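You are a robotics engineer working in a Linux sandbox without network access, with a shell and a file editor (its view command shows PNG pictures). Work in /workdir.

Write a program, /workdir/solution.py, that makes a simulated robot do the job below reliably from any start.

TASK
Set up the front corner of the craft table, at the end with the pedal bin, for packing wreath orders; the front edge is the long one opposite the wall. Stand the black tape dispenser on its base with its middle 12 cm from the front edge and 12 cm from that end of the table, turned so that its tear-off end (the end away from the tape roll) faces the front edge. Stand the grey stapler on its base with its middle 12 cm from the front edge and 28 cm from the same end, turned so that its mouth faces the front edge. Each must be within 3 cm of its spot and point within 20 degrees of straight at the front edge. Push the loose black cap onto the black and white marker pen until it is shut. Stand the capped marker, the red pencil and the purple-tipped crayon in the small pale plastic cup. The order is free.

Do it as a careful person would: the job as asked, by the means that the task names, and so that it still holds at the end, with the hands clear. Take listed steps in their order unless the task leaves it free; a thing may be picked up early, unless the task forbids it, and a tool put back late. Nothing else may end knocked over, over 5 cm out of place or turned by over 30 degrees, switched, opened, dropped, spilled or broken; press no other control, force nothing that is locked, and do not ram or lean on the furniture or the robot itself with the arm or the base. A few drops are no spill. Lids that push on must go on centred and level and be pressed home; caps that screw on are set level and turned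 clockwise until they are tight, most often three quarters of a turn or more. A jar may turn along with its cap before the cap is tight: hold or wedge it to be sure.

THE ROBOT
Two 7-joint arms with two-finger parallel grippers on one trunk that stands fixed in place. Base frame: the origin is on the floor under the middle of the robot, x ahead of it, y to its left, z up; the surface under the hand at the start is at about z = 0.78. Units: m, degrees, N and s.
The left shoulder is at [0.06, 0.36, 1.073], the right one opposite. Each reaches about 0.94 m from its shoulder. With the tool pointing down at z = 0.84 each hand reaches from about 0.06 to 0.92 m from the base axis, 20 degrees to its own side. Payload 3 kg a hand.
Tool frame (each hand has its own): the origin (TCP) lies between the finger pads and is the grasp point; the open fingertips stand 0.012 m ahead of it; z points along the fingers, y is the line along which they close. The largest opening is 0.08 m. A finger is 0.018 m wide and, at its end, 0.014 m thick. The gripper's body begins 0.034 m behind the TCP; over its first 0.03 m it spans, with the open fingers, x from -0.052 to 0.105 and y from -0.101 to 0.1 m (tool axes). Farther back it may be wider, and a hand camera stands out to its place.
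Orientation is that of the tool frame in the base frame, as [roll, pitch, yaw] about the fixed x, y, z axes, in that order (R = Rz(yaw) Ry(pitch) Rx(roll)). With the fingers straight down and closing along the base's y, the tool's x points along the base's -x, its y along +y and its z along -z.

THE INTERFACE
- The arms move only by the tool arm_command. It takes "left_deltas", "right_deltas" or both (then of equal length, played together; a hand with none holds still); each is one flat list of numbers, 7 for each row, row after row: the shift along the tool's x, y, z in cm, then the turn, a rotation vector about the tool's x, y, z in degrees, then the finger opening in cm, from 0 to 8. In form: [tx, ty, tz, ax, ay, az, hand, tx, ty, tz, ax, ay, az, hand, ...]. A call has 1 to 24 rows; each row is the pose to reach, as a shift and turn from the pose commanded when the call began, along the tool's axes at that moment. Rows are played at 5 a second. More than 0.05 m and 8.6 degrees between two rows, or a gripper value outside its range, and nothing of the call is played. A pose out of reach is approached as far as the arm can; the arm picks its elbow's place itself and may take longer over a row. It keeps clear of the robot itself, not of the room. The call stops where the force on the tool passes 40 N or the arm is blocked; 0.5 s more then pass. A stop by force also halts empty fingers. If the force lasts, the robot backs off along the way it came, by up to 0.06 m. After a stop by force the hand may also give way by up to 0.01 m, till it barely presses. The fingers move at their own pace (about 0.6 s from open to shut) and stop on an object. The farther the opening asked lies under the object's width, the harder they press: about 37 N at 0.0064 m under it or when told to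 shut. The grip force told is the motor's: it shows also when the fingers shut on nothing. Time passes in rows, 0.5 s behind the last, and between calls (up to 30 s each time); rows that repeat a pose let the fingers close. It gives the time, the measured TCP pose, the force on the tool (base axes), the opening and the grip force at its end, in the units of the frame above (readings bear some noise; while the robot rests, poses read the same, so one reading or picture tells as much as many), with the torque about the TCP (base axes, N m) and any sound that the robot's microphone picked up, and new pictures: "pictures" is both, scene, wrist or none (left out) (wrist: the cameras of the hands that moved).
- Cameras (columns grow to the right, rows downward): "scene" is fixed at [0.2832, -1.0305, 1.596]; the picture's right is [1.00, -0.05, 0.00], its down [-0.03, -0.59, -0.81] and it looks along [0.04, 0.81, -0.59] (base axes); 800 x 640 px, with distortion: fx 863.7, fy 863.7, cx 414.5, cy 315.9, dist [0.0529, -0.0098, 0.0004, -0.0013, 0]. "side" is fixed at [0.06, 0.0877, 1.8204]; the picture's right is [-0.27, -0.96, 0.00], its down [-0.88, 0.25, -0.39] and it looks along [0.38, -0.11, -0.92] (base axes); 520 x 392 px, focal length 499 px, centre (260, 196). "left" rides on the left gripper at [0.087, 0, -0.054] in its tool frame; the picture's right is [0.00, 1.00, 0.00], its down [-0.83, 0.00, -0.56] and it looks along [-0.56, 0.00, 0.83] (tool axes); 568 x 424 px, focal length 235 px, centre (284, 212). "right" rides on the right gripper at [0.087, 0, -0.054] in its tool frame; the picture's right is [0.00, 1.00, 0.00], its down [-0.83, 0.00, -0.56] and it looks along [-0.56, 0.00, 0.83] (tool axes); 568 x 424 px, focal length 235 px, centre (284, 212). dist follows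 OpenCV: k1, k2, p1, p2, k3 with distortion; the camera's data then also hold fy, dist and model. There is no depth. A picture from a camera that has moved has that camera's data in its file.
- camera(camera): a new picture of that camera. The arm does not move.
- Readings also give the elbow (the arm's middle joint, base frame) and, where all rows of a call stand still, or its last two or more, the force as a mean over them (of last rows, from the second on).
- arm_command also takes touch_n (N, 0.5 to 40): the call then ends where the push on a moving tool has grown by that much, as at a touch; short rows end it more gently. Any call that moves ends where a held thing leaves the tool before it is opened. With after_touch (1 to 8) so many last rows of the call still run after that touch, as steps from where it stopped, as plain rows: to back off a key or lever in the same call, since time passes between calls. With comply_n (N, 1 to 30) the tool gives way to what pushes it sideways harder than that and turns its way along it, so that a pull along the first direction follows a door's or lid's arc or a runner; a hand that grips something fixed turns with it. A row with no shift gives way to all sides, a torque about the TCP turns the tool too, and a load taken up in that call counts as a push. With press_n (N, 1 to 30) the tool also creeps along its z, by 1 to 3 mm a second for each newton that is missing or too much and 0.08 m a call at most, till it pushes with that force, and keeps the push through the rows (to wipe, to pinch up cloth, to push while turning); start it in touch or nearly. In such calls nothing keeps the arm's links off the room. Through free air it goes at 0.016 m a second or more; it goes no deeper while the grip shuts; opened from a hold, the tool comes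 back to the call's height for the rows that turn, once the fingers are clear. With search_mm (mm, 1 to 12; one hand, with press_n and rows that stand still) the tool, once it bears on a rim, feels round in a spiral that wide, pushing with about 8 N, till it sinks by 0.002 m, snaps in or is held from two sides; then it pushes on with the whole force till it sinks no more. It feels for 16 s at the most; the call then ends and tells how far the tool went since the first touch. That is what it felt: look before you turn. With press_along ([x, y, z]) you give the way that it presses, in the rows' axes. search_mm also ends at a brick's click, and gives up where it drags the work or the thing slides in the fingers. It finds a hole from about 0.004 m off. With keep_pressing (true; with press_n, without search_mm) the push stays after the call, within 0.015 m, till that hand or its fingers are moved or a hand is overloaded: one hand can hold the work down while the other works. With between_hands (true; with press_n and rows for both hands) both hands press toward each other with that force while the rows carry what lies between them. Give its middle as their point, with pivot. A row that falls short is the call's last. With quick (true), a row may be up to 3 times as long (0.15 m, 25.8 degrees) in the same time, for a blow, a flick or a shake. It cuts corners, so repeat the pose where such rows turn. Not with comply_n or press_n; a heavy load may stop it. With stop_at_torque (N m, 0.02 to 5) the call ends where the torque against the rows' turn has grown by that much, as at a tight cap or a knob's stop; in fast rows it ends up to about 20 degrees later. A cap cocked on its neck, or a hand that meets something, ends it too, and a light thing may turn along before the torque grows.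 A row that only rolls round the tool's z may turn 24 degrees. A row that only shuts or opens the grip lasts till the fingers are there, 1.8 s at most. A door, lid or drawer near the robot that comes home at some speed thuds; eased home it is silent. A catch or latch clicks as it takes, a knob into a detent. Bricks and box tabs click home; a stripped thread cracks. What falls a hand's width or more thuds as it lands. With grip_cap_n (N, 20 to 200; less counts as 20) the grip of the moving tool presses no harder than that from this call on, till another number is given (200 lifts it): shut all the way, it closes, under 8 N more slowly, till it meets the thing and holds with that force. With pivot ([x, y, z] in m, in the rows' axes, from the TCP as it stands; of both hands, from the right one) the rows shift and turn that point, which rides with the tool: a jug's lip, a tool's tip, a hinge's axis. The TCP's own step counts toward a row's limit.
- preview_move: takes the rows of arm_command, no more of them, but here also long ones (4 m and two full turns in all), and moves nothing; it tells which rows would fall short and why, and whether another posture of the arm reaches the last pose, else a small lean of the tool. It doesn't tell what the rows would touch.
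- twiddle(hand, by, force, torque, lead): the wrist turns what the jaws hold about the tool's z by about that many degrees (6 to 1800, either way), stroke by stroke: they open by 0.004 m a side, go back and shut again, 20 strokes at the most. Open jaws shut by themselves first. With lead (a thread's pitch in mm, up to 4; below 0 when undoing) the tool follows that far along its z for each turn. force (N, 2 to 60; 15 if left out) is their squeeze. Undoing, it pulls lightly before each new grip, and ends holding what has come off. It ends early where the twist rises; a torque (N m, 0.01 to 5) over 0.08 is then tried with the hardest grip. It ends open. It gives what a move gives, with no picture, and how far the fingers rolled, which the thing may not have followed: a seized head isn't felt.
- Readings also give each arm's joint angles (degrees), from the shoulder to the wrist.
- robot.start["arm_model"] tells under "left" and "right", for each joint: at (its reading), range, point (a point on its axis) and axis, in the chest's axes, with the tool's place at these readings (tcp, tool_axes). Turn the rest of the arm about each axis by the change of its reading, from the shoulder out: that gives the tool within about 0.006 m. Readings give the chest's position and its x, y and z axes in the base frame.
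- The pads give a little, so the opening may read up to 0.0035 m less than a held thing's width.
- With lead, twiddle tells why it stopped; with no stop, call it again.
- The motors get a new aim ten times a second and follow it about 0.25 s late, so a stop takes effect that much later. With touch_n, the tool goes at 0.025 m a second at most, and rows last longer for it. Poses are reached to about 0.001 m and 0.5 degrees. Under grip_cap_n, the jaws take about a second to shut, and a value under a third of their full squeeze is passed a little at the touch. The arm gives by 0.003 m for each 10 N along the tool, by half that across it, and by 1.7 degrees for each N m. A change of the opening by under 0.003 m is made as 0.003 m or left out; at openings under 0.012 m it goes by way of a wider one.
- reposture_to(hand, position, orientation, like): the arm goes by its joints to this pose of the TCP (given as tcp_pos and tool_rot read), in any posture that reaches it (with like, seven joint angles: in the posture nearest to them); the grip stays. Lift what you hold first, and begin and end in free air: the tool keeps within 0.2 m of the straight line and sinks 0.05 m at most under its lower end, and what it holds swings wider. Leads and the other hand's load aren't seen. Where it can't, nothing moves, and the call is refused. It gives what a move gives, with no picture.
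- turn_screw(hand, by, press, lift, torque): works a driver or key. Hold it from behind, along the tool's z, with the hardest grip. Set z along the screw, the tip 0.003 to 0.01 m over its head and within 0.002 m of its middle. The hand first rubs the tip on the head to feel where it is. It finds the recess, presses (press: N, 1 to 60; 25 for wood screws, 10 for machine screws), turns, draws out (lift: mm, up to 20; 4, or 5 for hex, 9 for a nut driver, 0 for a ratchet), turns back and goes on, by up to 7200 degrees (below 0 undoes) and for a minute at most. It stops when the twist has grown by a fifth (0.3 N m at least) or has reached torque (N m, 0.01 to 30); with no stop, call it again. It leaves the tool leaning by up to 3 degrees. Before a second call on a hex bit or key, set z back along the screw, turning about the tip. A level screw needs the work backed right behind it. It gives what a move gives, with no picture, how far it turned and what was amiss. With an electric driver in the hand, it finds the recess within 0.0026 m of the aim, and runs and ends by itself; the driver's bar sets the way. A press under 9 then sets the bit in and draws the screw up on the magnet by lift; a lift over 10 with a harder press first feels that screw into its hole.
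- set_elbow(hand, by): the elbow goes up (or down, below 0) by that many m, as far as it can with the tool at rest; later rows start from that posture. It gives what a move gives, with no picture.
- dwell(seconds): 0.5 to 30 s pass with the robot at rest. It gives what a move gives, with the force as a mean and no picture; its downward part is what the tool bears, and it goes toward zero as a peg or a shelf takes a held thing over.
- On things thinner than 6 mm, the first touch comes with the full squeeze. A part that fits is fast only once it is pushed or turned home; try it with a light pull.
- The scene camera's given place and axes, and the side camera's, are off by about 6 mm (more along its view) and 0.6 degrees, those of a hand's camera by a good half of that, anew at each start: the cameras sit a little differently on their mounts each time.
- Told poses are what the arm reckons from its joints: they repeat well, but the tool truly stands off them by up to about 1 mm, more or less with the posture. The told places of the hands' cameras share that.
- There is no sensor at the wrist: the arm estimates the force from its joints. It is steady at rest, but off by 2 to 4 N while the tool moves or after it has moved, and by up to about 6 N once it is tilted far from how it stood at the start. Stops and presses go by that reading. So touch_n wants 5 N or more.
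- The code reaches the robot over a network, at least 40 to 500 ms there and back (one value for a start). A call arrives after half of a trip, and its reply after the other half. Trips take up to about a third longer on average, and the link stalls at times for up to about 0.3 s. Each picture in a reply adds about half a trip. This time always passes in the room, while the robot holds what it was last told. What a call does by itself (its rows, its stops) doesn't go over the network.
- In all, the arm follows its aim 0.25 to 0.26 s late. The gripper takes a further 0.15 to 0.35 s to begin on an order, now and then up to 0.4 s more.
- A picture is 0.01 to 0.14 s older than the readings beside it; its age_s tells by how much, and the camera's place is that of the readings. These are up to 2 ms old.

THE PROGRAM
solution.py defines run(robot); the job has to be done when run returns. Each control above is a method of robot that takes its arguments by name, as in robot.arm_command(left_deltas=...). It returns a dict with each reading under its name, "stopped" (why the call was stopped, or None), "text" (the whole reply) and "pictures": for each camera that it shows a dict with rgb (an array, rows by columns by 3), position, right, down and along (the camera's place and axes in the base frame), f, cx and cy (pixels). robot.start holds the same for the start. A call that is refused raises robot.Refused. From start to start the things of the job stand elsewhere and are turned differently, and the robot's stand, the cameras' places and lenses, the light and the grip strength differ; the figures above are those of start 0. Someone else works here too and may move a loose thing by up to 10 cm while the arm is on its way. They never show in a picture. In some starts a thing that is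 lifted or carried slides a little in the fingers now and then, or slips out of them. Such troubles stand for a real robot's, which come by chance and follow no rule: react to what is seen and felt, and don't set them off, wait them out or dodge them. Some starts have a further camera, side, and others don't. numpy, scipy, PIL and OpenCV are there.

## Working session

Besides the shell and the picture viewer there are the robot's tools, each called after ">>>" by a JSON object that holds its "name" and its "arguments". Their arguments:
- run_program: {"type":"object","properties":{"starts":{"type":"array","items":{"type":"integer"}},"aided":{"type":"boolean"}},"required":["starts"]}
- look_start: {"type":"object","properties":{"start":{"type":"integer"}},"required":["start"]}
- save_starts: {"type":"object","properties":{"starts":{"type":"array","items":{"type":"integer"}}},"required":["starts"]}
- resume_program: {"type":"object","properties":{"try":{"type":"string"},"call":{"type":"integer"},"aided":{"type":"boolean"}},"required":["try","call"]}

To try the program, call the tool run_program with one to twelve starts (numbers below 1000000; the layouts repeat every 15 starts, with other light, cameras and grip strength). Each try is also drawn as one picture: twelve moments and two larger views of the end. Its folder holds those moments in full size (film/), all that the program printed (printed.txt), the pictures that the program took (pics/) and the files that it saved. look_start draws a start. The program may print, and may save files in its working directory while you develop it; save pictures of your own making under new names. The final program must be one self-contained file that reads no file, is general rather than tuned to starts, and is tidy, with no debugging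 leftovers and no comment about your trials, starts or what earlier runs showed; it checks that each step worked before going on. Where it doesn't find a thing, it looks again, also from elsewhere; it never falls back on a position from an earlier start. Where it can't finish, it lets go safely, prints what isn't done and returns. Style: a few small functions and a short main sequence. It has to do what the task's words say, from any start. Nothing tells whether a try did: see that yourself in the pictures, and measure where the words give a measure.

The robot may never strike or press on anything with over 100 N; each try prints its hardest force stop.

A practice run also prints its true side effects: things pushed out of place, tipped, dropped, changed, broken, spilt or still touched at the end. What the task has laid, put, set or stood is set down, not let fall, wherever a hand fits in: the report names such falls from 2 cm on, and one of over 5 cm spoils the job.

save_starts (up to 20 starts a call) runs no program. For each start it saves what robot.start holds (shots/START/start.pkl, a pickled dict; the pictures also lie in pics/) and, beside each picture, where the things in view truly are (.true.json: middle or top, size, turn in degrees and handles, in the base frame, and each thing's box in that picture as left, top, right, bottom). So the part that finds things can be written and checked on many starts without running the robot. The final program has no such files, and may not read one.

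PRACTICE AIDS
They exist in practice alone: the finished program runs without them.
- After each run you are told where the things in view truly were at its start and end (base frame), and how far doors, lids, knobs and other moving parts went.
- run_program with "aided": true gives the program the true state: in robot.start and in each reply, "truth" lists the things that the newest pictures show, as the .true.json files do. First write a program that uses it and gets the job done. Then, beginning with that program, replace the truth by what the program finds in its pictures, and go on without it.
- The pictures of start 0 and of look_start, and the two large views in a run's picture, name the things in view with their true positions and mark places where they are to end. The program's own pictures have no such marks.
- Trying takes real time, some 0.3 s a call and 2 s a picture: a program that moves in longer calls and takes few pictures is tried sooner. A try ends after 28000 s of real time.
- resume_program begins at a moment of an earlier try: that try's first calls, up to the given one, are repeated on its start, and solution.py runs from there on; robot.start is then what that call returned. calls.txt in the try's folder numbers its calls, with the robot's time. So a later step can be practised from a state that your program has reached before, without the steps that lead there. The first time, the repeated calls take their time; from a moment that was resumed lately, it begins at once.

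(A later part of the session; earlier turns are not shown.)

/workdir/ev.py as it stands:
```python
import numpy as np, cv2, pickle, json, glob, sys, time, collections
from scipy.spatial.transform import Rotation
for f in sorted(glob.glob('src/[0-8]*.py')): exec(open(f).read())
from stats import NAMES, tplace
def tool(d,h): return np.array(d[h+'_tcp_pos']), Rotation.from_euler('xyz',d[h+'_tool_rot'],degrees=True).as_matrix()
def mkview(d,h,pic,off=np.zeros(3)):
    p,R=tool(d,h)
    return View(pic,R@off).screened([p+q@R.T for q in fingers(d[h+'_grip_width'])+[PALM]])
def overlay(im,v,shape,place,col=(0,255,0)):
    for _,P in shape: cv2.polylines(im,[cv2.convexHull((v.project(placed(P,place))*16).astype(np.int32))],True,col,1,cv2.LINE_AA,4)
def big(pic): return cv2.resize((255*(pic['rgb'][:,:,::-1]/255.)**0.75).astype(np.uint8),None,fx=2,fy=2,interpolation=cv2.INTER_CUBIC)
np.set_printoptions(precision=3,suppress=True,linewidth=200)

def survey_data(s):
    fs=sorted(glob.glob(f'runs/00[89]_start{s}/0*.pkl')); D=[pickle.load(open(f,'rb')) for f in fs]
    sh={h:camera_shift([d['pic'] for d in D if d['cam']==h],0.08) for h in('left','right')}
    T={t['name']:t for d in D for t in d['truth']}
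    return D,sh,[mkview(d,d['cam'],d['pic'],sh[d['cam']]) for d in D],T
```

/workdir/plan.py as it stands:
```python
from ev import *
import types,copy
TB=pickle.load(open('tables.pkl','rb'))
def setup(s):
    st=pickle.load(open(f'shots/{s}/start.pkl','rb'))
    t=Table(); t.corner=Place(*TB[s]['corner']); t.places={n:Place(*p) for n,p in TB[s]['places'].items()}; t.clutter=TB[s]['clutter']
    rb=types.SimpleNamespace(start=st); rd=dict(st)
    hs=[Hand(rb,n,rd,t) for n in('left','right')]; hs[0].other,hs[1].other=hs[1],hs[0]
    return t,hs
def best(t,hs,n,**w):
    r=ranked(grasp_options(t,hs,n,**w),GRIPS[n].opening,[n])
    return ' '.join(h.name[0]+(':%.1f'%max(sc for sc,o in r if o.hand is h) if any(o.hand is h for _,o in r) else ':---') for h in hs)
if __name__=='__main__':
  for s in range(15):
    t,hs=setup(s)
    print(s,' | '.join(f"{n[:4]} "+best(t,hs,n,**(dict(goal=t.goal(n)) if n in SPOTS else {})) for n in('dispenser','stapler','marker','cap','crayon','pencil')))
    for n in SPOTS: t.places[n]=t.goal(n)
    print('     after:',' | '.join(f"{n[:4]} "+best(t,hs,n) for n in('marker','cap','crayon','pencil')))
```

```bash
cd /workdir; ls; wc -l src/*.py solution.py; cat build.sh; cat mock.py
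```

```text
__pycache__
build.sh
cal.py
corners.pkl
data.py
dev.py
dev_inhand.py
dev_mat.py
dev_short.py
e0.txt
e1.py
e1.txt
e10.py
e2.py
e3.py
e4.py
e5.py
e6.py
e7.py
e8.py
e9.py
ec.py
ec2.py
ec3.py
ec4.py
ec66.py
ecap.py
ecap2.py
ecorner.py
ecorner2.py
eh.py
eh2.py
eh3.py
eh4.py
emat0.py
epc.py
erod.py
es.py
es2.py
es3.py
es4.py
es5.py
es6.py
eshots.py
est.py
est2.py
ev.py
ewood.py
ewood2.py
exp_survey.py
feas.py
final.py
kin.py
lg.sh
lib0.py
lib1.py
m1.txt
m2.txt
maps.py
mock.py
mont.py
o0.txt
o1.txt
pics
plan.py
prep.py
rect.py
runs
shots
show.py
solution.py
src
src_ctx3
src_ctx4
src_ctx5
src_ctx6
src_pretidy
st.py
start0
stats.py
sub.py
t1.py
t2.py
t3.py
t4.py
t5.py
t6.py
tables.pkl
v
x_lying.py
    54 src/00_head.py
   111 src/10_shapes.py
   282 src/20_vision.py
   108 src/30_reach.py
   192 src/40_table.py
   249 src/50_hand.py
   341 src/60_steps.py
   102 src/90_main.py
  1439 solution.py
  2878 total
#!/bin/bash
cd /workdir; cat src/*.py > final.py
if [ "$1" = final ]; then cp final.py solution.py; else cat final.py dev.py $1 > solution.py; fi
python3 -m py_compile solution.py && wc -l final.py
# kinematic mock: python3 mock.py first last seed spread [order]
import sys
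from plan import *
class Refused(Exception): pass
class Mock:
    Refused=Refused
    def __init__(s,t,hs): s.t,s.hs,s.rd=t,{h.name:h for h in hs},hs[0].readings; s.high={}; s.n=0
    def poses(s,h,rows):
        tcp,ax=h.frame(); r=np.reshape(rows,(-1,7)); P=tcp+r[:,:3]/100@ax.T; R=ax@Rotation.from_rotvec(r[:,3:6],degrees=True).as_matrix()
        return np.array([[*p,azimuth(a[:,1])+90,np.degrees(np.arctan2(a[2,0],-a[2,2]))] for p,a in zip(P,R)]),r[-1,6]/100
    def put(s,h,pose):
        s.rd[h.name+'_tcp_pos']=pose[:3]; s.rd[h.name+'_tool_rot']=[180,-pose[4],pose[3]]; s.rd[h.name+'_joint angles']=np.zeros(7)
    def preview_move(s,**k):
        (key,rows),=k.items(); h=s.hs[key.split('_')[0]]
        return dict(text='every row is in reach' if h.solve(s.poses(h,rows)[0])[1].min()>-1 else 'no')
    def arm_command(s,**k):
        key=[a for a in k if a.endswith('deltas')][0]; h=s.hs[key.split('_')[0]]; P,o=s.poses(h,k[key]); s.put(h,P[-1])
        if h.load: s.high[h.load.name]=max(s.high.get(h.load.name,0),round(float((P[:,2]+(h.load.points@tool_axes(P)[:,2].T).min(0)).max()-.78),2))
        if o: s.rd[h.name+'_grip_width']=o
        elif not h.load: s.rd[h.name+'_grip_width']=WIDTH[min(s.t.places,key=lambda n:np.linalg.norm(placed(CLOUDS[n],s.t.places[n])-P[-1,:3],axis=1).min())]
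        return dict(stopped=None,text='snap')
    def reposture_to(s,hand,position,orientation,like):
        s.rd[hand+'_tcp_pos']=position; s.rd[hand+'_tool_rot']=orientation; s.rd[hand+'_joint angles']=np.zeros(7)
        if s.hs[hand].load: s.high['unwound']=s.hs[hand].load.name
        return {}
import ev
G=ev.__dict__
Hand.check_load=lambda s:None; Hand.look=lambda s:None; Table.find=lambda s,n,v:True
G['look_from_side']=lambda t,hs,n: G['look_at'](hs,t.places[n].origin+.03*UP,azimuth(t.places[n].axis)+np.array([70,90,110,250,270,290]),-50,.25)
def fic(t,n,v):
    cup=t.places['cup']; p=t.places[n]; end=int(p.axis[2]<0); up=p.axis*(-1)**end; d=(p.origin-cup.origin+up*.1)[:2]; d/=np.linalg.norm(d)
    if n=='capped marker': t.places[n]=in_cup(n,cup,-d,d,end)
    t.seen_in_cup.add(n); return True
Table.find_in_cup=fic
def trial(s,seed,spread,order):
    t,hs=setup(s); rb=Mock(t,hs); rng=np.random.default_rng(seed*100+s); moved=''
    for h in hs: h.robot=rb
    if spread:
        for n in rng.choice(list(t.places),2,replace=False):
            for _ in range(50):
                p=t.places[n]; q=Place(p.origin+level(rng.uniform(0,360))*rng.uniform(.03,spread),Rotation.from_rotvec(UP*rng.normal(0,.4)).apply(p.axis))
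                if t.clears(placed(CLOUDS[n],q),.012,[n]) and t.off_edges(placed(CLOUDS[n],q)).min()>0: t.places[n]=q; moved+=n+' '; break
    out=[]; todo=list(order); fails=0
    while todo and fails<5:
        n=todo.pop(0)
        try: G['JOBS'][n](t,hs,n)
        except Setback as e:
            out.append(f'{n}: {e} @'+'/'.join(f.name for f in traceback.extract_tb(e.__traceback__)[2:4])); todo.insert(1,n); fails+=1
            for h in hs:
                if h.load:
                    try: G['put_aside'](t,h)
                    except Setback: out.append('STUCK'); fails=9
        if not todo: todo=[n for n in order if not t.is_done(n)]
    print(s,moved,'OK' if not todo else 'FAIL',' '.join(f'{k[:4]} {v}' for k,v in rb.high.items()),rb.aside if hasattr(rb,'aside') else '',list(dict.fromkeys(out)),flush=True)
    return t,hs
import traceback
_pa=G['put_aside']
def pa(t,h,*a): h.robot.aside=getattr(h.robot,'aside',[])+[h.load.name]; _pa(t,h,*a)
G['put_aside']=pa
if __name__=='__main__':
    a=sys.argv; order=list(JOBS)
    if len(a)>5: order=[order[int(k)] for k in a[5]]
    for s in range(int(a[1]),int(a[2])+1): trial(s,int(a[3]),float(a[4]),order)
```

```bash
cd /workdir; cat src/00_head.py src/10_shapes.py src/20_vision.py
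```

```text
"""Set up the craft table's corner: tape dispenser and stapler on their spots, three pens in the cup.

The program works in rounds. A round surveys the table with the hand cameras and does the jobs that are
still open. A step that fails its check raises a Setback, which ends the round. Units: m, degrees, N.
"""
from collections import Counter, namedtuple
from contextlib import suppress
from copy import copy
from itertools import compress, product
from operator import itemgetter

import cv2
import numpy as np
from scipy.ndimage import map_coordinates, maximum_filter1d
from scipy.spatial import KDTree
from scipy.spatial.transform import Rotation

UP = np.array([0.0, 0.0, 1.0])
Place = namedtuple('Place', 'origin axis')      # where a shape is: its origin and its +x
first = itemgetter(0)


class Setback(Exception):
    """A step did not work; it may be tried again after a fresh look."""


class NoRoom(Setback):
    """No hand has room and reach for a step."""


def level(degrees):
    """Horizontal unit vector with this azimuth."""
    angle = np.radians(degrees)
    return np.stack([np.cos(angle), np.sin(angle), 0 * angle], -1)


def azimuth(vector):
    return np.degrees(np.arctan2(vector[1], vector[0]))


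def wrap(degrees):
    return (degrees + 180) % 360 - 180


def distance(place, other):
    return np.linalg.norm(place.origin - other.origin)


def placed(points, place):
    """Points of a shape, moved to a place. The shape's y stays level."""
    x, y, z = place.axis + [1e-9, 0, 0]
    flat = np.hypot(x, y)
    axes = np.array([place.axis, [-y / flat, x / flat, 0], [-z * x / flat, -z * y / flat, flat]])
    return place.origin + points @ axes


# ---------------------------------------------------------------- shapes
# A shape is a list of (colour, convex point set), listed from underneath to on top.
# Its +x is its front: the tear-off end, the mouth, the nib, the point, the cup's or the cap's opening.

def turned(*profile):
    """Solid of revolution about x, from (x, radius) pairs in mm."""
    a = np.linspace(0, 2 * np.pi, 24, endpoint=False)
    return np.vstack([np.c_[np.full_like(a, x), r * np.cos(a), r * np.sin(a)] for x, r in profile]) / 1000


def extruded(half_width, *outline):
    """Prism along y, from (x, z) pairs in mm."""
    return np.array([(x, side * half_width, z) for x, z in outline for side in (-1, 1)]) / 1000


def arc(x, z, radius, angles):
    return [(x + radius * np.cos(a), z + radius * np.sin(a)) for a in np.radians(angles)]


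def filled(solids, spacing):
    """Points all over some convex point sets, about this far apart."""
    chords = [np.linspace(*solid[np.array(np.triu_indices(len(solid)))], 50) for solid in solids]
    points = np.vstack([chord.reshape(-1, 3) for chord in chords])
    return points[np.unique(np.rint(points / spacing) @ [1, 1e3, 1e6], return_index=True)[1]]


SHAPES = {
    'dispenser': [
        ('black', extruded(28, (-75, 0), (-74, 26), (-64, 36), (-33, 50), (0, 37), (30, 32), (30, 0))),
        ('black', extruded(28, (30, 0), (30, 32), (75, 32), (75, 0))),
        ('black', extruded(28, (48, 32), (57, 55), (71, 55), (75, 48), (75, 32))),
        ('tape', extruded(9.5, *arc(-29, 42, 29.5, np.linspace(22.5, 157.5, 7)))),
        ('tape', extruded(9.5, (-25, 71.5), (66, 56)))],
    'stapler': [
        ('black', extruded(18.5, (-72, 0), (-72, 9), (72, 9), (72, 0))),
        ('grey', extruded(11, (29, 10), (63, 10))),
        ('any', extruded(10, (-40, 22), (66, 33), (66, 42), (-40, 30))),
        ('black', extruded(12, (-70, 9), (-70, 27), (-39, 29), (-39, 9))),
        ('grey', np.vstack([extruded(17, (-62, 27), (-62, 37), (0, 48), (56, 51), (58, 42)),
                            extruded(10, (-72, 26), (-72, 38), (-55, 45), (0, 55), (45, 57), (67, 53), (69, 43))]))],
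    'marker': [
        ('black', turned((50, 1.6), (60, 1.6))),
        ('black', turned((30, 5.4), (50, 5.4))),
        ('white', turned((-60, 7.5), (-58, 9), (-37, 9))),
        ('black', turned((-37, 9), (-6.5, 9))),
        ('white', turned((-6.5, 9), (30, 9)))],
    'cap': [
        ('black', turned((-21.5, 9), (22.5, 9))),
        ('gloss', turned((-21.5, 9)))],
    'pencil': [
        ('any', turned((73, 3.5), (86, 0.5))),
        ('pink', turned((-86, 3.4), (-77, 3.4))),
        ('metal', turned((-77, 3.7), (-63, 3.7))),
        ('red', turned((-63, 3.7), (73, 3.7)))],
    'crayon': [
        ('purple', turned((-46, 3.8), (-41, 3.8))),
        ('purple', turned((29, 3.7), (46, 1.6))),
        ('white', turned((-41, 4), (29, 4)))],
    'cup': [
        ('pale', turned((0, 23.5), (60, 27.8))),
        ('rim', turned((60, 27.8))),
        ('hollow', turned((60, 25)))],
}
SHAPES['capped marker'] = SHAPES['marker'][2:] + [('black', turned((30, 9), (75, 9)))]
SHAPES['fallen cap'] = [('gloss', turned((-22.5, 9), (22.5, 9)))]

CORNERS = {name: np.vstack([points for _, points in shape]) for name, shape in SHAPES.items()}
CLOUDS = {name: filled([points for _, points in shape], 0.003) for name, shape in SHAPES.items()}
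ENDS = {name: (corners[:, 0].min(), corners[:, 0].max()) for name, corners in CORNERS.items()}
WIDTH = {name: 2 * corners[:, 1].max() for name, corners in CORNERS.items()}
OPENING = {name: min(0.08, width + 0.024) for name, width in WIDTH.items()}

PENS = ('capped marker', 'crayon', 'pencil')
CAPS = ('cap', 'fallen cap')
UPRIGHT = dict(cup=UP, cap=-UP)
# Heights over the table of a resting shape's origin, and of what shows of it from above.
REST = {name: width / 2 for name, width in WIDTH.items()} | dict(dispenser=0, stapler=0, cap=0.0225, cup=0)
TOP = REST | dict(dispenser=0.055, stapler=0.045, cap=0.04, cup=0.06)


def resting(name, x, y, heading, table_z):
    """The place of a thing that rests on the table."""
    return Place(np.array([x, y, table_z + REST[name]]), UPRIGHT.get(name, level(heading)))


# The hand, in the tool frame: its camera's nominal place and axes, and its body, camera and wrist as solids.
CAMERA = np.array([0.0866, 0, -0.0537])
CAMERA_AXES = np.array([[0, 1, 0], [-0.8271, 0, -0.562], [-0.562, 0, 0.8271]])
BODY = [extruded(102, (x, z), (x + 11, z))
        for x, z in ((-22, -34), (0, -34), (11, -34), (-33, -60), (22, -60), (-33, -100), (22, -100))]
BODY += [extruded(20, (-52, -39), (-52, -80), (-30, -39)),
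         extruded(28, (70, -38), (105, -38), (105, -78), (30, -50)),
         turned((-220, 50), (-100, 47))[:, ::-1]]
BODY_POINTS = filled(BODY, 0.012)
# What the camera sees of the hand: the body's edge, and a finger's black pad (mm, y from the pad's face).
PALM = extruded(100, (18, -34), (18, -50))
PAD_OUTLINE = [(8.1, 0.9, 10.5), (8.1, 9.9, 10.5), (8.1, 10, -3.6), (-11.4, 10, -3.6), (-11.4, 2, -3.6)]


def fingers(opening):
    """The two fingers in the tool frame."""
    profiles = ([(0, 12), (14, 12), (15, -6), (0, -6)], [(9, -6), (17, -6), (27, -30), (27, -45), (4, -45)])
    return [np.array([(x, side * (500 * opening + y), z) for x in (-9, 9) for y, z in profile]) / 1000
            for profile in profiles for side in (-1, 1)]


def tip_depth(pitch):
    """How far the fingertips stand below the TCP when they are tipped from the vertical."""
    return 0.0125 * np.cos(np.radians(pitch)) + 0.009 * abs(np.sin(np.radians(pitch)))


# ---------------------------------------------------------------- seeing

SURE, LIKELY, EXPECTED = 0.75, 0.62, 0.5      # matches; the last will do where a thing is expected


def above(value, edge, softness):
    """A soft step from 0 to 1."""
    return 0.5 + 0.5 * np.tanh((value - edge) / (2 * softness))


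def blurred(values, sigma):
    return cv2.GaussianBlur(values, (0, 0), sigma)


def against_wood(rgb):
    """How much lighter, warmer and greener each pixel is than the table's wood, on a log scale."""
    logs = np.log(blurred(rgb.astype(np.float32), 0.7) + 6)
    light, warm = logs.mean(2), logs[..., 0] - logs[..., 2]
    green = logs[..., 1] - (logs[..., 0] + logs[..., 2]) / 2
    wood = (abs(green - 0.04) < 0.1) & (light > 3.8)
    if wood.sum() < 500:
        raise Setback('no table in the picture')
    wood &= warm > np.percentile(warm[wood], 93) - 0.15        # the floor's wood is duller
    light, warm, green = (values - np.median(values[wood]) for values in (light, warm, green))
    wood = np.float32((abs(warm) < 0.2) & (abs(green) < 0.06) & (light > -0.7))
    shading = blurred(light * wood, 20) / (blurred(wood, 20) + 1e-3)
    return light - shading, warm, green


def colour_maps(rgb):
    """From 0 to 1, how much each pixel looks like each colour."""
    light, warm, green = against_wood(rgb)
    plain = above(green, -0.11, 0.02) * above(-green, -0.04, 0.015)
    neutral = above(-warm, 0.25, 0.05) * plain
    black = above(-light - 0.3 * np.minimum(warm, 0), 0.5, 0.08) * above(green, -0.15, 0.03)
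    wood = above(warm, -0.17, 0.05) * above(-abs(green), -0.05, 0.012) * (1 - black)
    mat = plain * above(-warm, 0, 0.05) * (cv2.erode(light, np.ones((5, 5))) < 0.15)
    return dict(
        black=black,
        wood=wood,
        flat=np.maximum(wood, mat),
        glow=np.clip(0.7 + warm / 2 + light / 4, 0, 1),
        gloss=np.maximum(black, above(-warm, 0.3, 0.05) * plain * above(-light, 0.15, 0.05)),
        void=above(-light, 1.9, 0.1),
        white=neutral * above(light, -0.05, 0.08),
        grey=above(-warm, 0.42, 0.05) * plain * (1 - black / 2),
        metal=above(-warm, 0.15, 0.05) * above(green, -0.13, 0.02),
        tape=above(green, 0.04, 0.012) * above(warm, -0.4, 0.05) * (1 - black),
        red=above(-green, 0.14, 0.035) * above(warm, 0, 0.06) * above(-light, 0.1, 0.07),
        pink=above(-green, 0.06, 0.02) * above(warm, -0.3, 0.06) * above(light, -0.3, 0.07),
        purple=above(-green, 0.1, 0.025) * above(-warm, 0.18, 0.05),
        pale=above(-warm, 0.12, 0.04) * plain * above(light, -0.55, 0.08),
        rim=neutral * above(light - blurred(light, 3), 0.04, 0.04),
        hollow=neutral * above(-light, -0.1, 0.08))


def grown(values, radius):
    return cv2.dilate(values, cv2.getStructuringElement(cv2.MORPH_ELLIPSE, (2 * radius + 1,) * 2))


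def paint(outlines, size, margin):
    """Label picture: 1, 2, ... for the convex outlines in order, and the next number for a margin round them."""
    labels = np.zeros(size, np.uint8)
    for number, outline in enumerate(outlines, 1):
        cv2.fillConvexPoly(labels, cv2.convexHull(np.round(outline * 16).astype(np.int32)), number, shift=4)
    labels[(labels == 0) & (grown(labels, margin) > 0)] = len(outlines) + 1
    return labels


def areas_and_weights(shape, labels):
    """Of a painted shape's parts and margin. Small parts weigh more than their area; the margin weighs a third."""
    areas = np.bincount(labels.ravel(), minlength=len(shape) + 2)[1:]
    weights = np.sqrt(areas[:-1]) * [colour != 'any' for colour, _ in shape]
    return areas, np.append(weights / (weights.sum() + 1e-9) * 2 / 3, 1 / 3)


def climb(score, steps, halvings=4, at=0):
    """Pattern search for the best score. Gives it and its arguments."""
    at = at + np.zeros(len(steps))
    best = score(at)
    for size in 0.5 ** np.arange(halvings + 1):
        for _ in range(10):
            before = best
            for move in size * np.vstack([np.diag(steps), -np.diag(steps)]):
                value = score(at + move)
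                if value > best:
                    best, at = value, at + move
            if best == before:
                break
    return best, at


class View:
    """A hand camera's picture, in which shapes are looked for. Its maps run from 0 to 255."""
    ZOOM = 2

    def __init__(self, picture, shift):
        self.origin = picture['position'] + shift
        self.axes = np.array([picture['right'], picture['down'], picture['along']])
        self.focal = picture['f'] * self.ZOOM
        self.centre = np.array([picture['cx'], picture['cy']]) * self.ZOOM - 0.5
        self.maps = {colour: cv2.resize(np.uint8(255 * values), None, fx=self.ZOOM, fy=self.ZOOM)
                     for colour, values in colour_maps(picture['rgb']).items()}
        self.size = self.maps['wood'].shape
        self.shades = blurred(np.sqrt(picture['rgb'], dtype=np.float32), 0.6)
        self.clear = np.full(self.size, 255, np.uint8)

    def project(self, points):
        seen = (points - self.origin) @ self.axes.T
        return self.centre + self.focal * seen[..., :2] / np.maximum(seen[..., 2:], 0.01)

    def covered(self, solids, margin):
        """The pixels that these convex point sets cover, with a margin."""
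        return paint([self.project(points) for points in solids], self.size, margin) > 0

    def screened(self, solids):
        """The view without what these convex point sets hide."""
        view = copy(self)
        view.clear = self.clear * ~self.covered(solids, 10)
        return view

    def shows(self, points):
        """Whether nearly all of these points are in sight."""
        return map_coordinates(self.clear, self.project(points)[:, ::-1].T, order=0).mean() > 230

    def plan_view(self, layer, xs, ys, z):
        """A map, from 0 to 1, as it would look from above if all lay at height z; rows are x, columns y."""
        pixels = self.project(np.stack(np.broadcast_arrays(xs[:, None], ys, z), -1)).astype(np.float32)
        return cv2.remap(layer, pixels[..., 0], pixels[..., 1], cv2.INTER_LINEAR) / np.float32(255)

    def layers(self, shape):
        """The map that each part of a shape should light up, and last that of its margin."""
        own = tuple(sorted({colour for colour, _ in shape} - {'any', 'metal'}))
        if own not in self.maps:
            self.maps[own] = self.maps['wood'] // 2 + ~np.max([self.maps[colour] for colour in own], 0) // 2
        return [self.maps.get(colour, self.clear) for colour, _ in shape] + [self.maps[own]]

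    def match(self, shape, place):
        """From 0 to 1, how well the picture shows this shape at this place. Hidden parts count as doubtful."""
        doubtful, outlines = 0.35, [self.project(placed(points, place)) for _, points in shape]
        corners = np.vstack(outlines)
        low, high = np.floor(corners.min(0)).astype(int) - 9, np.ceil(corners.max(0)).astype(int) + 9
        (left, top), (right, bottom) = np.maximum(low, 0), np.minimum(high, self.size[::-1])
        if right <= left or bottom <= top or np.prod(high - low) > 2e6:
            return 0.0
        labels = paint([outline - low for outline in outlines], (high - low)[::-1], 8)
        areas, weights = areas_and_weights(shape, labels)
        window = np.s_[top:bottom, left:right]
        labels = labels[top - low[1]:bottom - low[1], left - low[0]:right - low[0]] * (self.clear[window] > 0)
        gains = [(layer[window][labels == number] / 255 - doubtful).sum()
                 for number, layer in enumerate(self.layers(shape), 1)]
        means = doubtful + gains / np.maximum(areas, 1)
        return float(np.exp(weights @ np.log(means + 0.1)) - 0.1)

    def outline(self, shape, place):
        """Spots on the edges that a shape shows at a place, and the picture's direction across the edge at each."""
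        def depth(points):
            return np.linalg.norm(placed(points, place) - self.origin, axis=1).min()
        hidden, edges = np.uint8(self.clear == 0), []
        for points in sorted((points for _, points in shape), key=depth):
            pixels = np.float32(self.project(placed(points, place)))
            ring = points[cv2.convexHull(pixels, returnPoints=False).ravel()]
            for a, b in zip(ring, np.roll(ring, 1, 0)):
                count = int(np.sqrt(np.linalg.norm(b - a) / 0.001)) + 1
                spots = a + np.outer(np.arange(0.5, count), b - a) / count
                seen = self.project(placed(np.vstack([a, b, spots]), place))
                free = map_coordinates(hidden, seen[2:, ::-1].T, order=0, cval=1) == 0
                across = (seen[1] - seen[0])[::-1] * [1, -1]
                edges += [(*spot, *across / np.linalg.norm(across)) for spot in spots[free]]
            hidden |= self.covered([placed(points, place)], 0)
        return np.split(np.reshape(edges, (-1, 5)), [3], 1)

    def contrast(self, outline, place, reach):
        """From 0 to 1, how much the picture changes within some pixels across an outline at this place."""
        spots, across = outline
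        if not len(spots):
            return 0.0
        sides = self.project(placed(spots, place)) + [reach * across, -reach * across]
        shades = cv2.remap(self.shades, np.float32((sides + 0.5) / self.ZOOM - 0.5), None, cv2.INTER_LINEAR)
        steps = np.linalg.norm(shades[1] - shades[0], axis=1)
        return float(np.mean(steps / (steps + 1.5)))

    def refine(self, shape, place, halvings=4):
        """Slide and turn a shape on the table till it fits best. Gives (match, place)."""
        along = level(azimuth(place.axis))

        def moved(by):
            turn = Rotation.from_rotvec(UP * by[2:].sum())
            return Place(place.origin + by[0] * along + by[1] * np.cross(UP, along), turn.apply(place.axis))
        steps = [0.004, 0.003, 0.05] if abs(place.axis[2]) < 0.9 else [0.004, 0.003]
        best, by = climb(lambda by: self.match(shape, moved(by)), steps, halvings)
        return best, moved(by)

    def search(self, name, low, high, table_z, cell=0.002):
        """A thing's few best resting places between two (x, y) corners, as (match, place)."""
        shape, reach = SHAPES[name], int((abs(CORNERS[name]).max() + 0.012) / cell)
        xs, ys = (np.arange(a - reach * cell, b + reach * cell, cell) for a, b in zip(low, high))
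        plans = [self.plan_view(layer & self.clear, xs, ys, table_z + TOP[name]) for layer in self.layers(shape)]
        headings = [0] if name in UPRIGHT else np.arange(0, 360, 5 if name == 'pencil' else 10)
        votes = [template_votes(plans, name, heading, reach, cell) for heading in headings]
        best, turn, found = np.max(votes, 0), np.argmax(votes, 0), []
        for _ in range(6):
            i, j = np.unravel_index(best.argmax(), best.shape)
            for flip in (0,) if name in UPRIGHT else (0, 180):
                guess = resting(name, xs[i + reach], ys[j + reach], headings[turn[i, j]] + flip, table_z)
                found.append(self.refine(shape, guess, 2))
            cv2.circle(best, (int(j), int(i)), 20, -9, -1)      # strike this peak out
        return found


def template_votes(plans, name, heading, reach, cell):
    """The log of how well a thing with this heading fits at each cell of the plan views of its layers."""
    place = resting(name, 0, 0, heading, 0)
    outlines = [placed(points, place)[:, 1::-1] / cell + reach for _, points in SHAPES[name]]
    labels, votes = paint(outlines, (2 * reach + 1,) * 2, 3), 0
    for number, (plan, area, weight) in enumerate(zip(plans, *areas_and_weights(SHAPES[name], labels)), 1):
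        if weight:
            means = cv2.matchTemplate(plan, np.float32((labels == number) / area), cv2.TM_CCORR)
            votes = votes + weight * np.log(0.1 + means.clip(0))
    return votes


def camera_shift(pictures, opening):
    """How far a hand's camera sits off its nominal place (tool frame), judged by the outline of the finger pads."""
    light = blurred(np.median([np.log(picture['rgb'].mean(2) + 6) for picture in pictures], 0), 0.8)
    outline = np.array(PAD_OUTLINE) / 1000 + [0, opening / 2, 0]
    line = np.vstack([np.linspace(a, b, 12)[2:-2] for a, b in zip(outline, outline[1:])])
    ahead = np.repeat(np.diff(outline, axis=0), 8, 0) / 100
    line, ahead = np.vstack([line, line * [1, -1, 1]]), np.vstack([ahead, ahead * [-1, 1, -1]])

    def pixels(points):
        seen, lens = (points - CAMERA) @ CAMERA_AXES.T, pictures[0]
        return lens['f'] * seen[..., 1::-1] / seen[..., 2:] + [lens['cy'] - 0.5, lens['cx'] - 0.5]
    outward = (pixels(line + ahead) - pixels(line))[:, ::-1] * [-1, 1]
    outward /= np.linalg.norm(outward, axis=1, keepdims=True)
    best = np.zeros(3)
    for step, gap in ((0.0015, 2.5), (0.0005, 1.5), (0.0001, 1)):
        shifts = best + step * np.array(list(product(range(-8, 9), repeat=3)))
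        edge = pixels(line - shifts[:, None])
        outside, inside = (map_coordinates(light, (edge + way * gap * outward).T, order=1) for way in (1, -1))
        best = shifts[np.tanh(2 * (outside - inside)).mean(0).argmax()]
    return best


def find_corner(views, table_z, cell=0.003):
    """The table's front corner at the bin's end (the right one, facing the wall); its axis points to the wall."""
    xs, ys = np.arange(0, 1.1, cell), np.arange(-0.9, 0.4, cell)
    rises, seen = 0, 0.5        # the steps up to bright wood along x and along y, summed over the views
    for view in views:
        mask, glow, wood = (view.plan_view(layer, xs, ys, table_z)
                            for layer in (view.clear, view.maps['glow'], view.maps['wood']))
        mask = cv2.erode(mask, np.ones((5, 5)))
        rises += mask * [np.tanh(20 * np.gradient(glow, axis=k)) * (1 + np.roll(wood, -2, k)) / 2 for k in (0, 1)]
        seen += mask

    def edge(axis, heading, cells):
        """The mean rise on a ray from each cell."""
        ray = np.zeros((2 * cells + 1,) * 2, np.float32)
        cv2.line(ray, (cells, cells), np.rint(cells + cells * level(heading)[1::-1]).astype(int), 1)
        return cv2.filter2D(rises[axis] / seen, -1, ray / ray.sum(), borderType=cv2.BORDER_CONSTANT).clip(0)
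    found = []
    for heading in np.arange(-20.0, 21):
        strength = (edge(0, heading + 90, 120) ** 2 * edge(1, heading, 120) * edge(1, heading, 40)) ** 0.25
        i, j = np.unravel_index(strength.argmax(), strength.shape)
        found.append((strength[i, j], xs[i], ys[j], heading))
    strength, x, y, heading = max(found)
    if strength < 0.44:
        raise Setback("the table's corner is not to be seen")
    return Place(np.array([x, y, table_z]), level(heading))


def carve(views, known, xs, ys, table_z):
    """Heights that other things may have: as high as no view sees the table or the mat through that point."""
    bare = [(view.maps['flat'] > 127) | view.covered(known, 14) for view in views]
    votes = [view.clear * np.where(pixels, np.float32(-9), np.float32(1)) for view, pixels in zip(views, bare)]
    heights = np.zeros((len(xs), len(ys)), np.float32)
    for height in np.arange(0.01, 0.095, 0.01):
        taken = sum(view.plan_view(vote, xs, ys, table_z + height) for view, vote in zip(views, votes)) > 1.5
        heights[taken] = height
    return cv2.morphologyEx(heights, cv2.MORPH_OPEN, np.ones((7, 7)))
```

```bash
cd /workdir; cat src/30_reach.py src/40_table.py
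```

```text
# ---------------------------------------------------------------- reaching
# A pose is (x, y, z, yaw, pitch). At pitch 0 the fingers point down and the camera stands on the
# side that yaw points to; a positive pitch tips the fingers toward that side.

def tool_axes(poses):
    """Rotation matrices of poses: their columns are the tool's x, y and z."""
    yaw, pitch = np.moveaxis(np.radians(np.asarray(poses, float)[..., 3:]), -1, 0)
    c, s, cp, sp = np.cos(yaw), np.sin(yaw), np.cos(pitch), np.sin(pitch)
    axes = [cp * c, cp * s, sp], [s, -c, 0 * c], [sp * c, sp * s, -cp]
    return np.stack([np.stack(axis, -1) for axis in axes], -1)


def pose_with(point, target, yaw, pitch):
    """The pose that brings a point of the tool frame to a target."""
    return np.array([*(target - tool_axes([0, 0, 0, yaw, pitch]) @ point), yaw, pitch])


def pose_holding(point, axis, target, direction, yaw):
    """The pose with this yaw that brings a point and an axis of the tool frame to a target and a direction."""
    pitch = np.arctan2(direction[2], direction @ level(yaw)) + np.arctan2(axis[2], axis[0])
    return pose_with(point, target, yaw, wrap(np.degrees(pitch)))


def view_pose(target, yaw, tilt, far):
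    """The pose from which the camera looks at a target from so far, tilted from the vertical toward yaw."""
    return pose_with(CAMERA + far * CAMERA_AXES[2], target, yaw, tilt + 34.2)


def shifted(pose, by):
    return pose + [*by, 0, 0]


def is_near(pose, other):
    return np.linalg.norm(pose[:3] - other[:3]) < 0.03 and abs(wrap(pose[3:] - other[3:])).max() < 8


def steps_along(way):
    """Poses along a way that lie no farther apart than the arm's rows may."""
    way = np.array(way)
    way[:, 3] = np.unwrap(way[:, 3], period=360)
    strides = np.diff(way, axis=0)
    lengths = np.maximum(np.linalg.norm(strides[:, :3], axis=1) / 0.035, np.linalg.norm(strides[:, 3:], axis=1) / 7)
    gone = np.cumsum([0, *lengths + 1e-9])
    at = np.linspace(0, gone[-1], int(np.ceil(gone[-1])) + 1)[1:]
    return np.stack([np.interp(at, gone, values) for values in way.T], 1)


class Arm:
    """An arm's kinematics."""

    def __init__(self, start, name):
        model, chest = start['arm_model'][name], np.array(start['chest position'])
        self.side = 1 if name == 'left' else -1
        self.at, self.axes = np.array(model['at']), np.array(model['axis'])
        self.points, self.tcp = chest + model['point'], chest + model['tcp']
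        self.tool = np.transpose(model['tool_axes'])
        self.low, self.high = np.transpose(model['range'])

    def forward(self, joints):
        """Tool positions, tool axes and Jacobians for rows of joint angles."""
        turn, shift, axes, points = np.eye(3)[None].repeat(len(joints), 0), 0, [], []
        for axis, point, angle in zip(self.axes, self.points, np.radians(joints - self.at).T):
            axes.append(turn @ axis)
            points.append(turn @ point + shift)
            turn = turn @ Rotation.from_rotvec(np.outer(angle, axis)).as_matrix()
            shift = points[-1] - turn @ point
        tcp, axes = turn @ self.tcp + shift, np.stack(axes, 1)
        jacobian = np.concatenate([np.cross(axes, tcp[:, None] - np.stack(points, 1)), 0.3 * axes], 2)
        return tcp, turn @ self.tool, jacobian.transpose(0, 2, 1)

    def polar(self, poses):
        """Poses as (radius, bearing, z, roll, pitch) about the shoulder, the roll within the wrist's range."""
        x, y = (poses[..., :2] - self.points[0, :2]).T
        bearing = np.degrees(np.arctan2(y, x))
        middle = 180 - self.side * np.maximum(45 - abs(poses[..., 4]), 0)
        roll = middle + wrap(poses[..., 3] - bearing - middle)
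        return np.stack([np.hypot(x, y), bearing, poses[..., 2], roll, poses[..., 4]], -1)

    def sweep(self, start, end):
        """Poses along the way that swings round the shoulder from one pose to another."""
        radius, bearing, z, roll, pitch = np.linspace(self.polar(start), self.polar(end), 30).T
        return np.c_[self.points[0, :2] + radius[:, None] * level(bearing)[..., :2], z, bearing + roll, pitch]

    def nudge(self, joints, aims):
        """One damped step toward some poses that also eases the joints off their limits. Gives it and the miss."""
        tcp, axes, jacobian = self.forward(joints)
        twist = Rotation.from_matrix(tool_axes(aims) @ axes.transpose(0, 2, 1)).as_rotvec()
        error = np.hstack([aims[:, :3] - tcp, 0.3 * twist])
        ease = -0.3 * ((2 * joints - self.low - self.high) / (self.high - self.low)) ** 7
        ease[:, 2] -= 0.002 * joints[:, 2]
        transposed, rest = jacobian.transpose(0, 2, 1), error[..., None] - jacobian @ ease[..., None]
        pull = transposed @ np.linalg.solve(jacobian @ transposed + 1e-4 * np.eye(6), rest)
        change = np.degrees(ease + pull[..., 0])
        return change / np.maximum(1, abs(change).max(1, keepdims=True) / 12), np.linalg.norm(error, axis=1)

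    def solve(self, poses):
        """Joint angles for poses, and the degrees that they keep from the limits (negative: out of reach)."""
        _, bearing, _, roll, _ = self.polar(poses).T
        joints = np.tile([0.0, 10, 0, 130, 0, 40, 0], (len(poses), 1))
        joints[:, 0], joints[:, 6] = -self.side * bearing, self.side * (roll - 180)
        for step in range(60):
            change, miss = self.nudge(joints, poses * [1, 1, 1, 1, min(1, step / 20)])
            joints = np.clip(joints + change, self.low, self.high)
        room = np.minimum(joints - self.low, self.high - joints)
        room[:, 3] = np.minimum(joints[:, 3] - 35, 3 * (self.high[3] - joints[:, 3]))
        return joints, np.where(miss < 0.003, room.min(1), -99)


# ---------------------------------------------------------------- the table

CELL = 0.002                                                            # the grid of the height map
XS, YS = np.arange(0, 1.2, CELL), np.arange(-0.9, 0.9, CELL)
SPOTS = dict(dispenser=(0.12, 0.12), stapler=(0.12, 0.28))              # from the front edge, from the bin's end
ALIKE_ENDS = ('stapler', 'fallen cap')                                  # as seen from above
SEEN_IN_CUP = {'capped marker': 0.43, 'crayon': 0.6, 'pencil': 0.3}     # the least matches
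CUP_FLOOR, CUP_RIM = (0.003, 0.0205), (0.06, 0.025)                     # height and inner radius


def cells(points):
    """Indices of points in the height map."""
    return tuple(np.rint((points[..., k] - axis[0]) / CELL).astype(int).clip(0, len(axis) - 1)
                 for k, axis in enumerate((XS, YS)))


def in_cup(name, cup, lean, end):
    """A pen on its end (0 or 1) in the cup; lean is its (x, y) at the floor and at the rim, 1 being at the wall."""
    low, high = (cup.origin + [*(at / max(1, np.hypot(*at)) * (radius - WIDTH[name] / 2)), height]
                 for at, (height, radius) in ((lean[:2], CUP_FLOOR), (lean[2:], CUP_RIM)))
    axis = (high - low) / np.linalg.norm(high - low) * (-1) ** end
    return Place(low - ENDS[name][end] * axis, axis)


def over_rim(name, cup, place):
    """What stands out of the cup of a pen's shape. A standing crayon's sleeve takes on the colours round it."""
    cut, sign = (cup.origin[2] + CUP_RIM[0] - place.origin[2]) / place.axis[2], np.sign(place.axis[2])
    return [('any' if (name, colour) == ('crayon', 'white') else colour,
             np.c_[sign * np.maximum(sign * points[:, 0], sign * cut), points[:, 1:]])
            for colour, points in SHAPES[name] if (sign * (points[:, 0] - cut)).max() > 0.003]


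def showing(name, place, views):
    """The three nearest views that show a thing's place."""
    views = sorted(views, key=lambda view: distance(view, place))
    return [view for view in views if view.shows(placed(CLOUDS[name], place))][:3] or views[:1]


def agreement(name, place, views):
    """How well a thing matches at about this place in two views."""
    fits = [view.refine(SHAPES[name], place, 1) for view in showing(name, place, views)]
    return np.mean(sorted(match if distance(at, place) < 0.015 else 0 for match, at in fits)[-2:])


class Table:
    """What is known of the table and of the things on it."""

    def __init__(self):
        self.z, self.corner = 0.78, None        # the height is a first guess until it is felt
        self.places, self.seen_in_cup, self.marker_shut = {}, set(), False
        self.clutter = np.zeros((len(XS), len(YS)), np.float32)

    def spot(self, inward, along):
        """The point so far from the front edge and from the bin's end."""
        return placed(np.array([inward, along, 0]), self.corner)

    def off_edges(self, points):
        """How far points lie inside the front edge and the bin's end."""
        ways = np.transpose([self.corner.axis, np.cross(UP, self.corner.axis)])
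        return ((points[..., :3] - self.corner.origin) @ ways).min(-1)

    def goal(self, name):
        return Place(self.spot(*SPOTS[name]), -self.corner.axis)

    def pens_in_cup(self):
        return [name for name in PENS if name in self.places and abs(self.places[name].axis[2]) > 0.5]

    def is_done(self, name):
        if name in SPOTS and name in self.places:
            place, goal = self.places[name], self.goal(name)
            return distance(place, goal) < 0.018 and place.axis @ goal.axis > np.cos(np.radians(12))
        return name in self.pens_in_cup()

    def solids(self, without=()):
        return [placed(points, place) for name, place in self.places.items() if name not in without
                for _, points in SHAPES[name]]

    def lift(self, points, margin, without=(), floor=-0.003):
        """How far each set of points must rise to keep a margin from the things and to stay over the floor."""
        heights = self.clutter.copy()
        for name in set(self.places) - set(without):
            cloud = placed(CLOUDS[name], self.places[name])
            np.maximum.at(heights, cells(cloud), cloud[:, 2] - self.z)
        heights = grown(heights, round(margin / CELL))[cells(points)]
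        return (self.z + np.where(heights > 0, np.maximum(heights + margin, floor), floor) - points[..., 2]).max(-1)

    def clears(self, points, margin, without=()):
        return self.lift(points, margin, without) < 0

    def things_at(self, name, place):
        """The other things that a thing would touch at this place."""
        tree = KDTree(placed(CLOUDS[name], place))
        return [other for other, at in self.places.items()
                if other != name and tree.query(placed(CLOUDS[other], at))[0].min() < 0.008]

    def free_places(self, name, headings):
        """Places in the table's front part, off the corner that is being set up, with room for a thing."""
        grid = product(np.arange(0.1, 0.35, 0.04), np.arange(0.2, 0.8, 0.05), headings)
        places = [resting(name, *self.spot(inward, along)[:2], heading, self.z)
                  for inward, along, heading in grid if inward > 0.3 or along > 0.38]
        free = self.clears(np.array([placed(CLOUDS[name][::5], place) for place in places]), 0.03, [name])
        return list(compress(places, free))

    def search(self, name, views, near=None):
        """The best (match, place) of a thing that rests on the table, anywhere or within 13 cm of a place."""
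        def score(place):
            same_way = near and name in ALIKE_ENDS and near.axis @ place.axis > 0
            return agreement(name, place, views) + (0.04 if same_way else 0)
        found = []
        for view in views:
            middle, reach = (near.origin[:2], 0.13) if near else (view.origin[:2], np.array([0.25, 0.42]))
            low, high = np.maximum(middle - reach, self.corner.origin[:2]), middle + reach
            if (high - low).min() > 0.01:
                found += view.search(name, low, high, self.z)
        places = [place for _, place in sorted(found, key=first, reverse=True)]
        feet = np.reshape([[*place.origin[:2], self.z] for place in places], (-1, 1, 3))
        places = list(compress(places, self.clears(feet, 0.008, [name])))[:8]
        return max(((score(place), place) for place in places), key=first, default=(0, None))

    def find(self, name, views):
        """Look for a thing where it was, then round there. Tells whether it was seen."""
        origin, axis = self.places[name]
        before = Place(np.array([*origin[:2], self.z + REST[name]]), axis)
        match, place = max((view.refine(SHAPES[name], before) for view in views), key=first)
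        if match < SURE:
            elsewhere = self.search(name, views, before)
            if elsewhere[0] > match + 0.12:
                match, place = elsewhere
        least = SURE if name in CAPS else LIKELY
        if match < (least if distance(place, before) > 0.012 else EXPECTED):
            return False
        self.places[name] = place
        if name == 'cup':
            for pen in self.pens_in_cup():
                origin, axis = self.places[pen]
                self.places[pen] = Place(origin + place.origin - before.origin, axis)
        return True

    def confirm(self, name, view):
        if not self.find(name, [view]):
            raise Setback(f'the {name} is not where it was')

    def find_in_cup(self, name, views):
        """Look for a pen in the cup; two views must agree. Tells whether it was seen there."""
        cup = self.places['cup']

        def match(lean, end):
            place = in_cup(name, cup, lean, end)
            matches = sorted(view.match(over_rim(name, cup, place), place) for view in views)
            return (matches[-2] + np.mean(matches)) / 2

        def refined(lean, end):
            best, lean = climb(lambda lean: match(lean, end), [0.3, 0.3, 0.15, 0.15], 2, lean)
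            return best, in_cup(name, cup, lean, end)
        grid = product(range(0, 360, 40), range(0, 360, 15), (0.4, 0.75, 1), (0, 1))
        guesses = [(np.r_[level(foot)[:2], size * level(rim)[:2]], end) for foot, rim, size, end in grid]
        guesses.sort(key=lambda guess: match(*guess))
        best, place = max((refined(*guess) for guess in guesses[-3:]), key=first)
        if best < SEEN_IN_CUP[name]:
            return False
        self.places[name] = place
        self.seen_in_cup.add(name)
        return True

    def discover(self, names, views, least):
        """Look all over the table, between the known things, for a thing that has one of these shapes."""
        views, found = [view.screened(self.solids(names)) for view in views], []
        for name in names:
            match, place = self.search(name, views)
            if match >= least:
                matches = [view.match(SHAPES[name], place) for view in showing(name, place, views)]
                found.append((np.mean(matches), name, place))
        if found:
            _, name, place = max(found)
            self.places[name] = place

    def take_stock(self, views):
        """Find the things in views of the whole table. A pen counts as in the cup until it is seen elsewhere."""
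        self.clutter[:] = 0
        for name in [name for name in self.places if name not in self.pens_in_cup()]:
            if name in CAPS or not self.find(name, views):
                del self.places[name]
        marker = 'capped marker' if self.marker_shut else 'marker'
        for name in ('dispenser', 'stapler', 'cup', marker, 'pencil', 'crayon'):
            if name not in self.places or name in self.pens_in_cup():
                self.discover([name], views, SURE if name in self.seen_in_cup else LIKELY)
        if not self.marker_shut:
            self.discover(CAPS, views, SURE)
        self.seen_in_cup &= set(self.pens_in_cup())
        self.clutter = carve(views, self.solids(), XS, YS, self.z)
```

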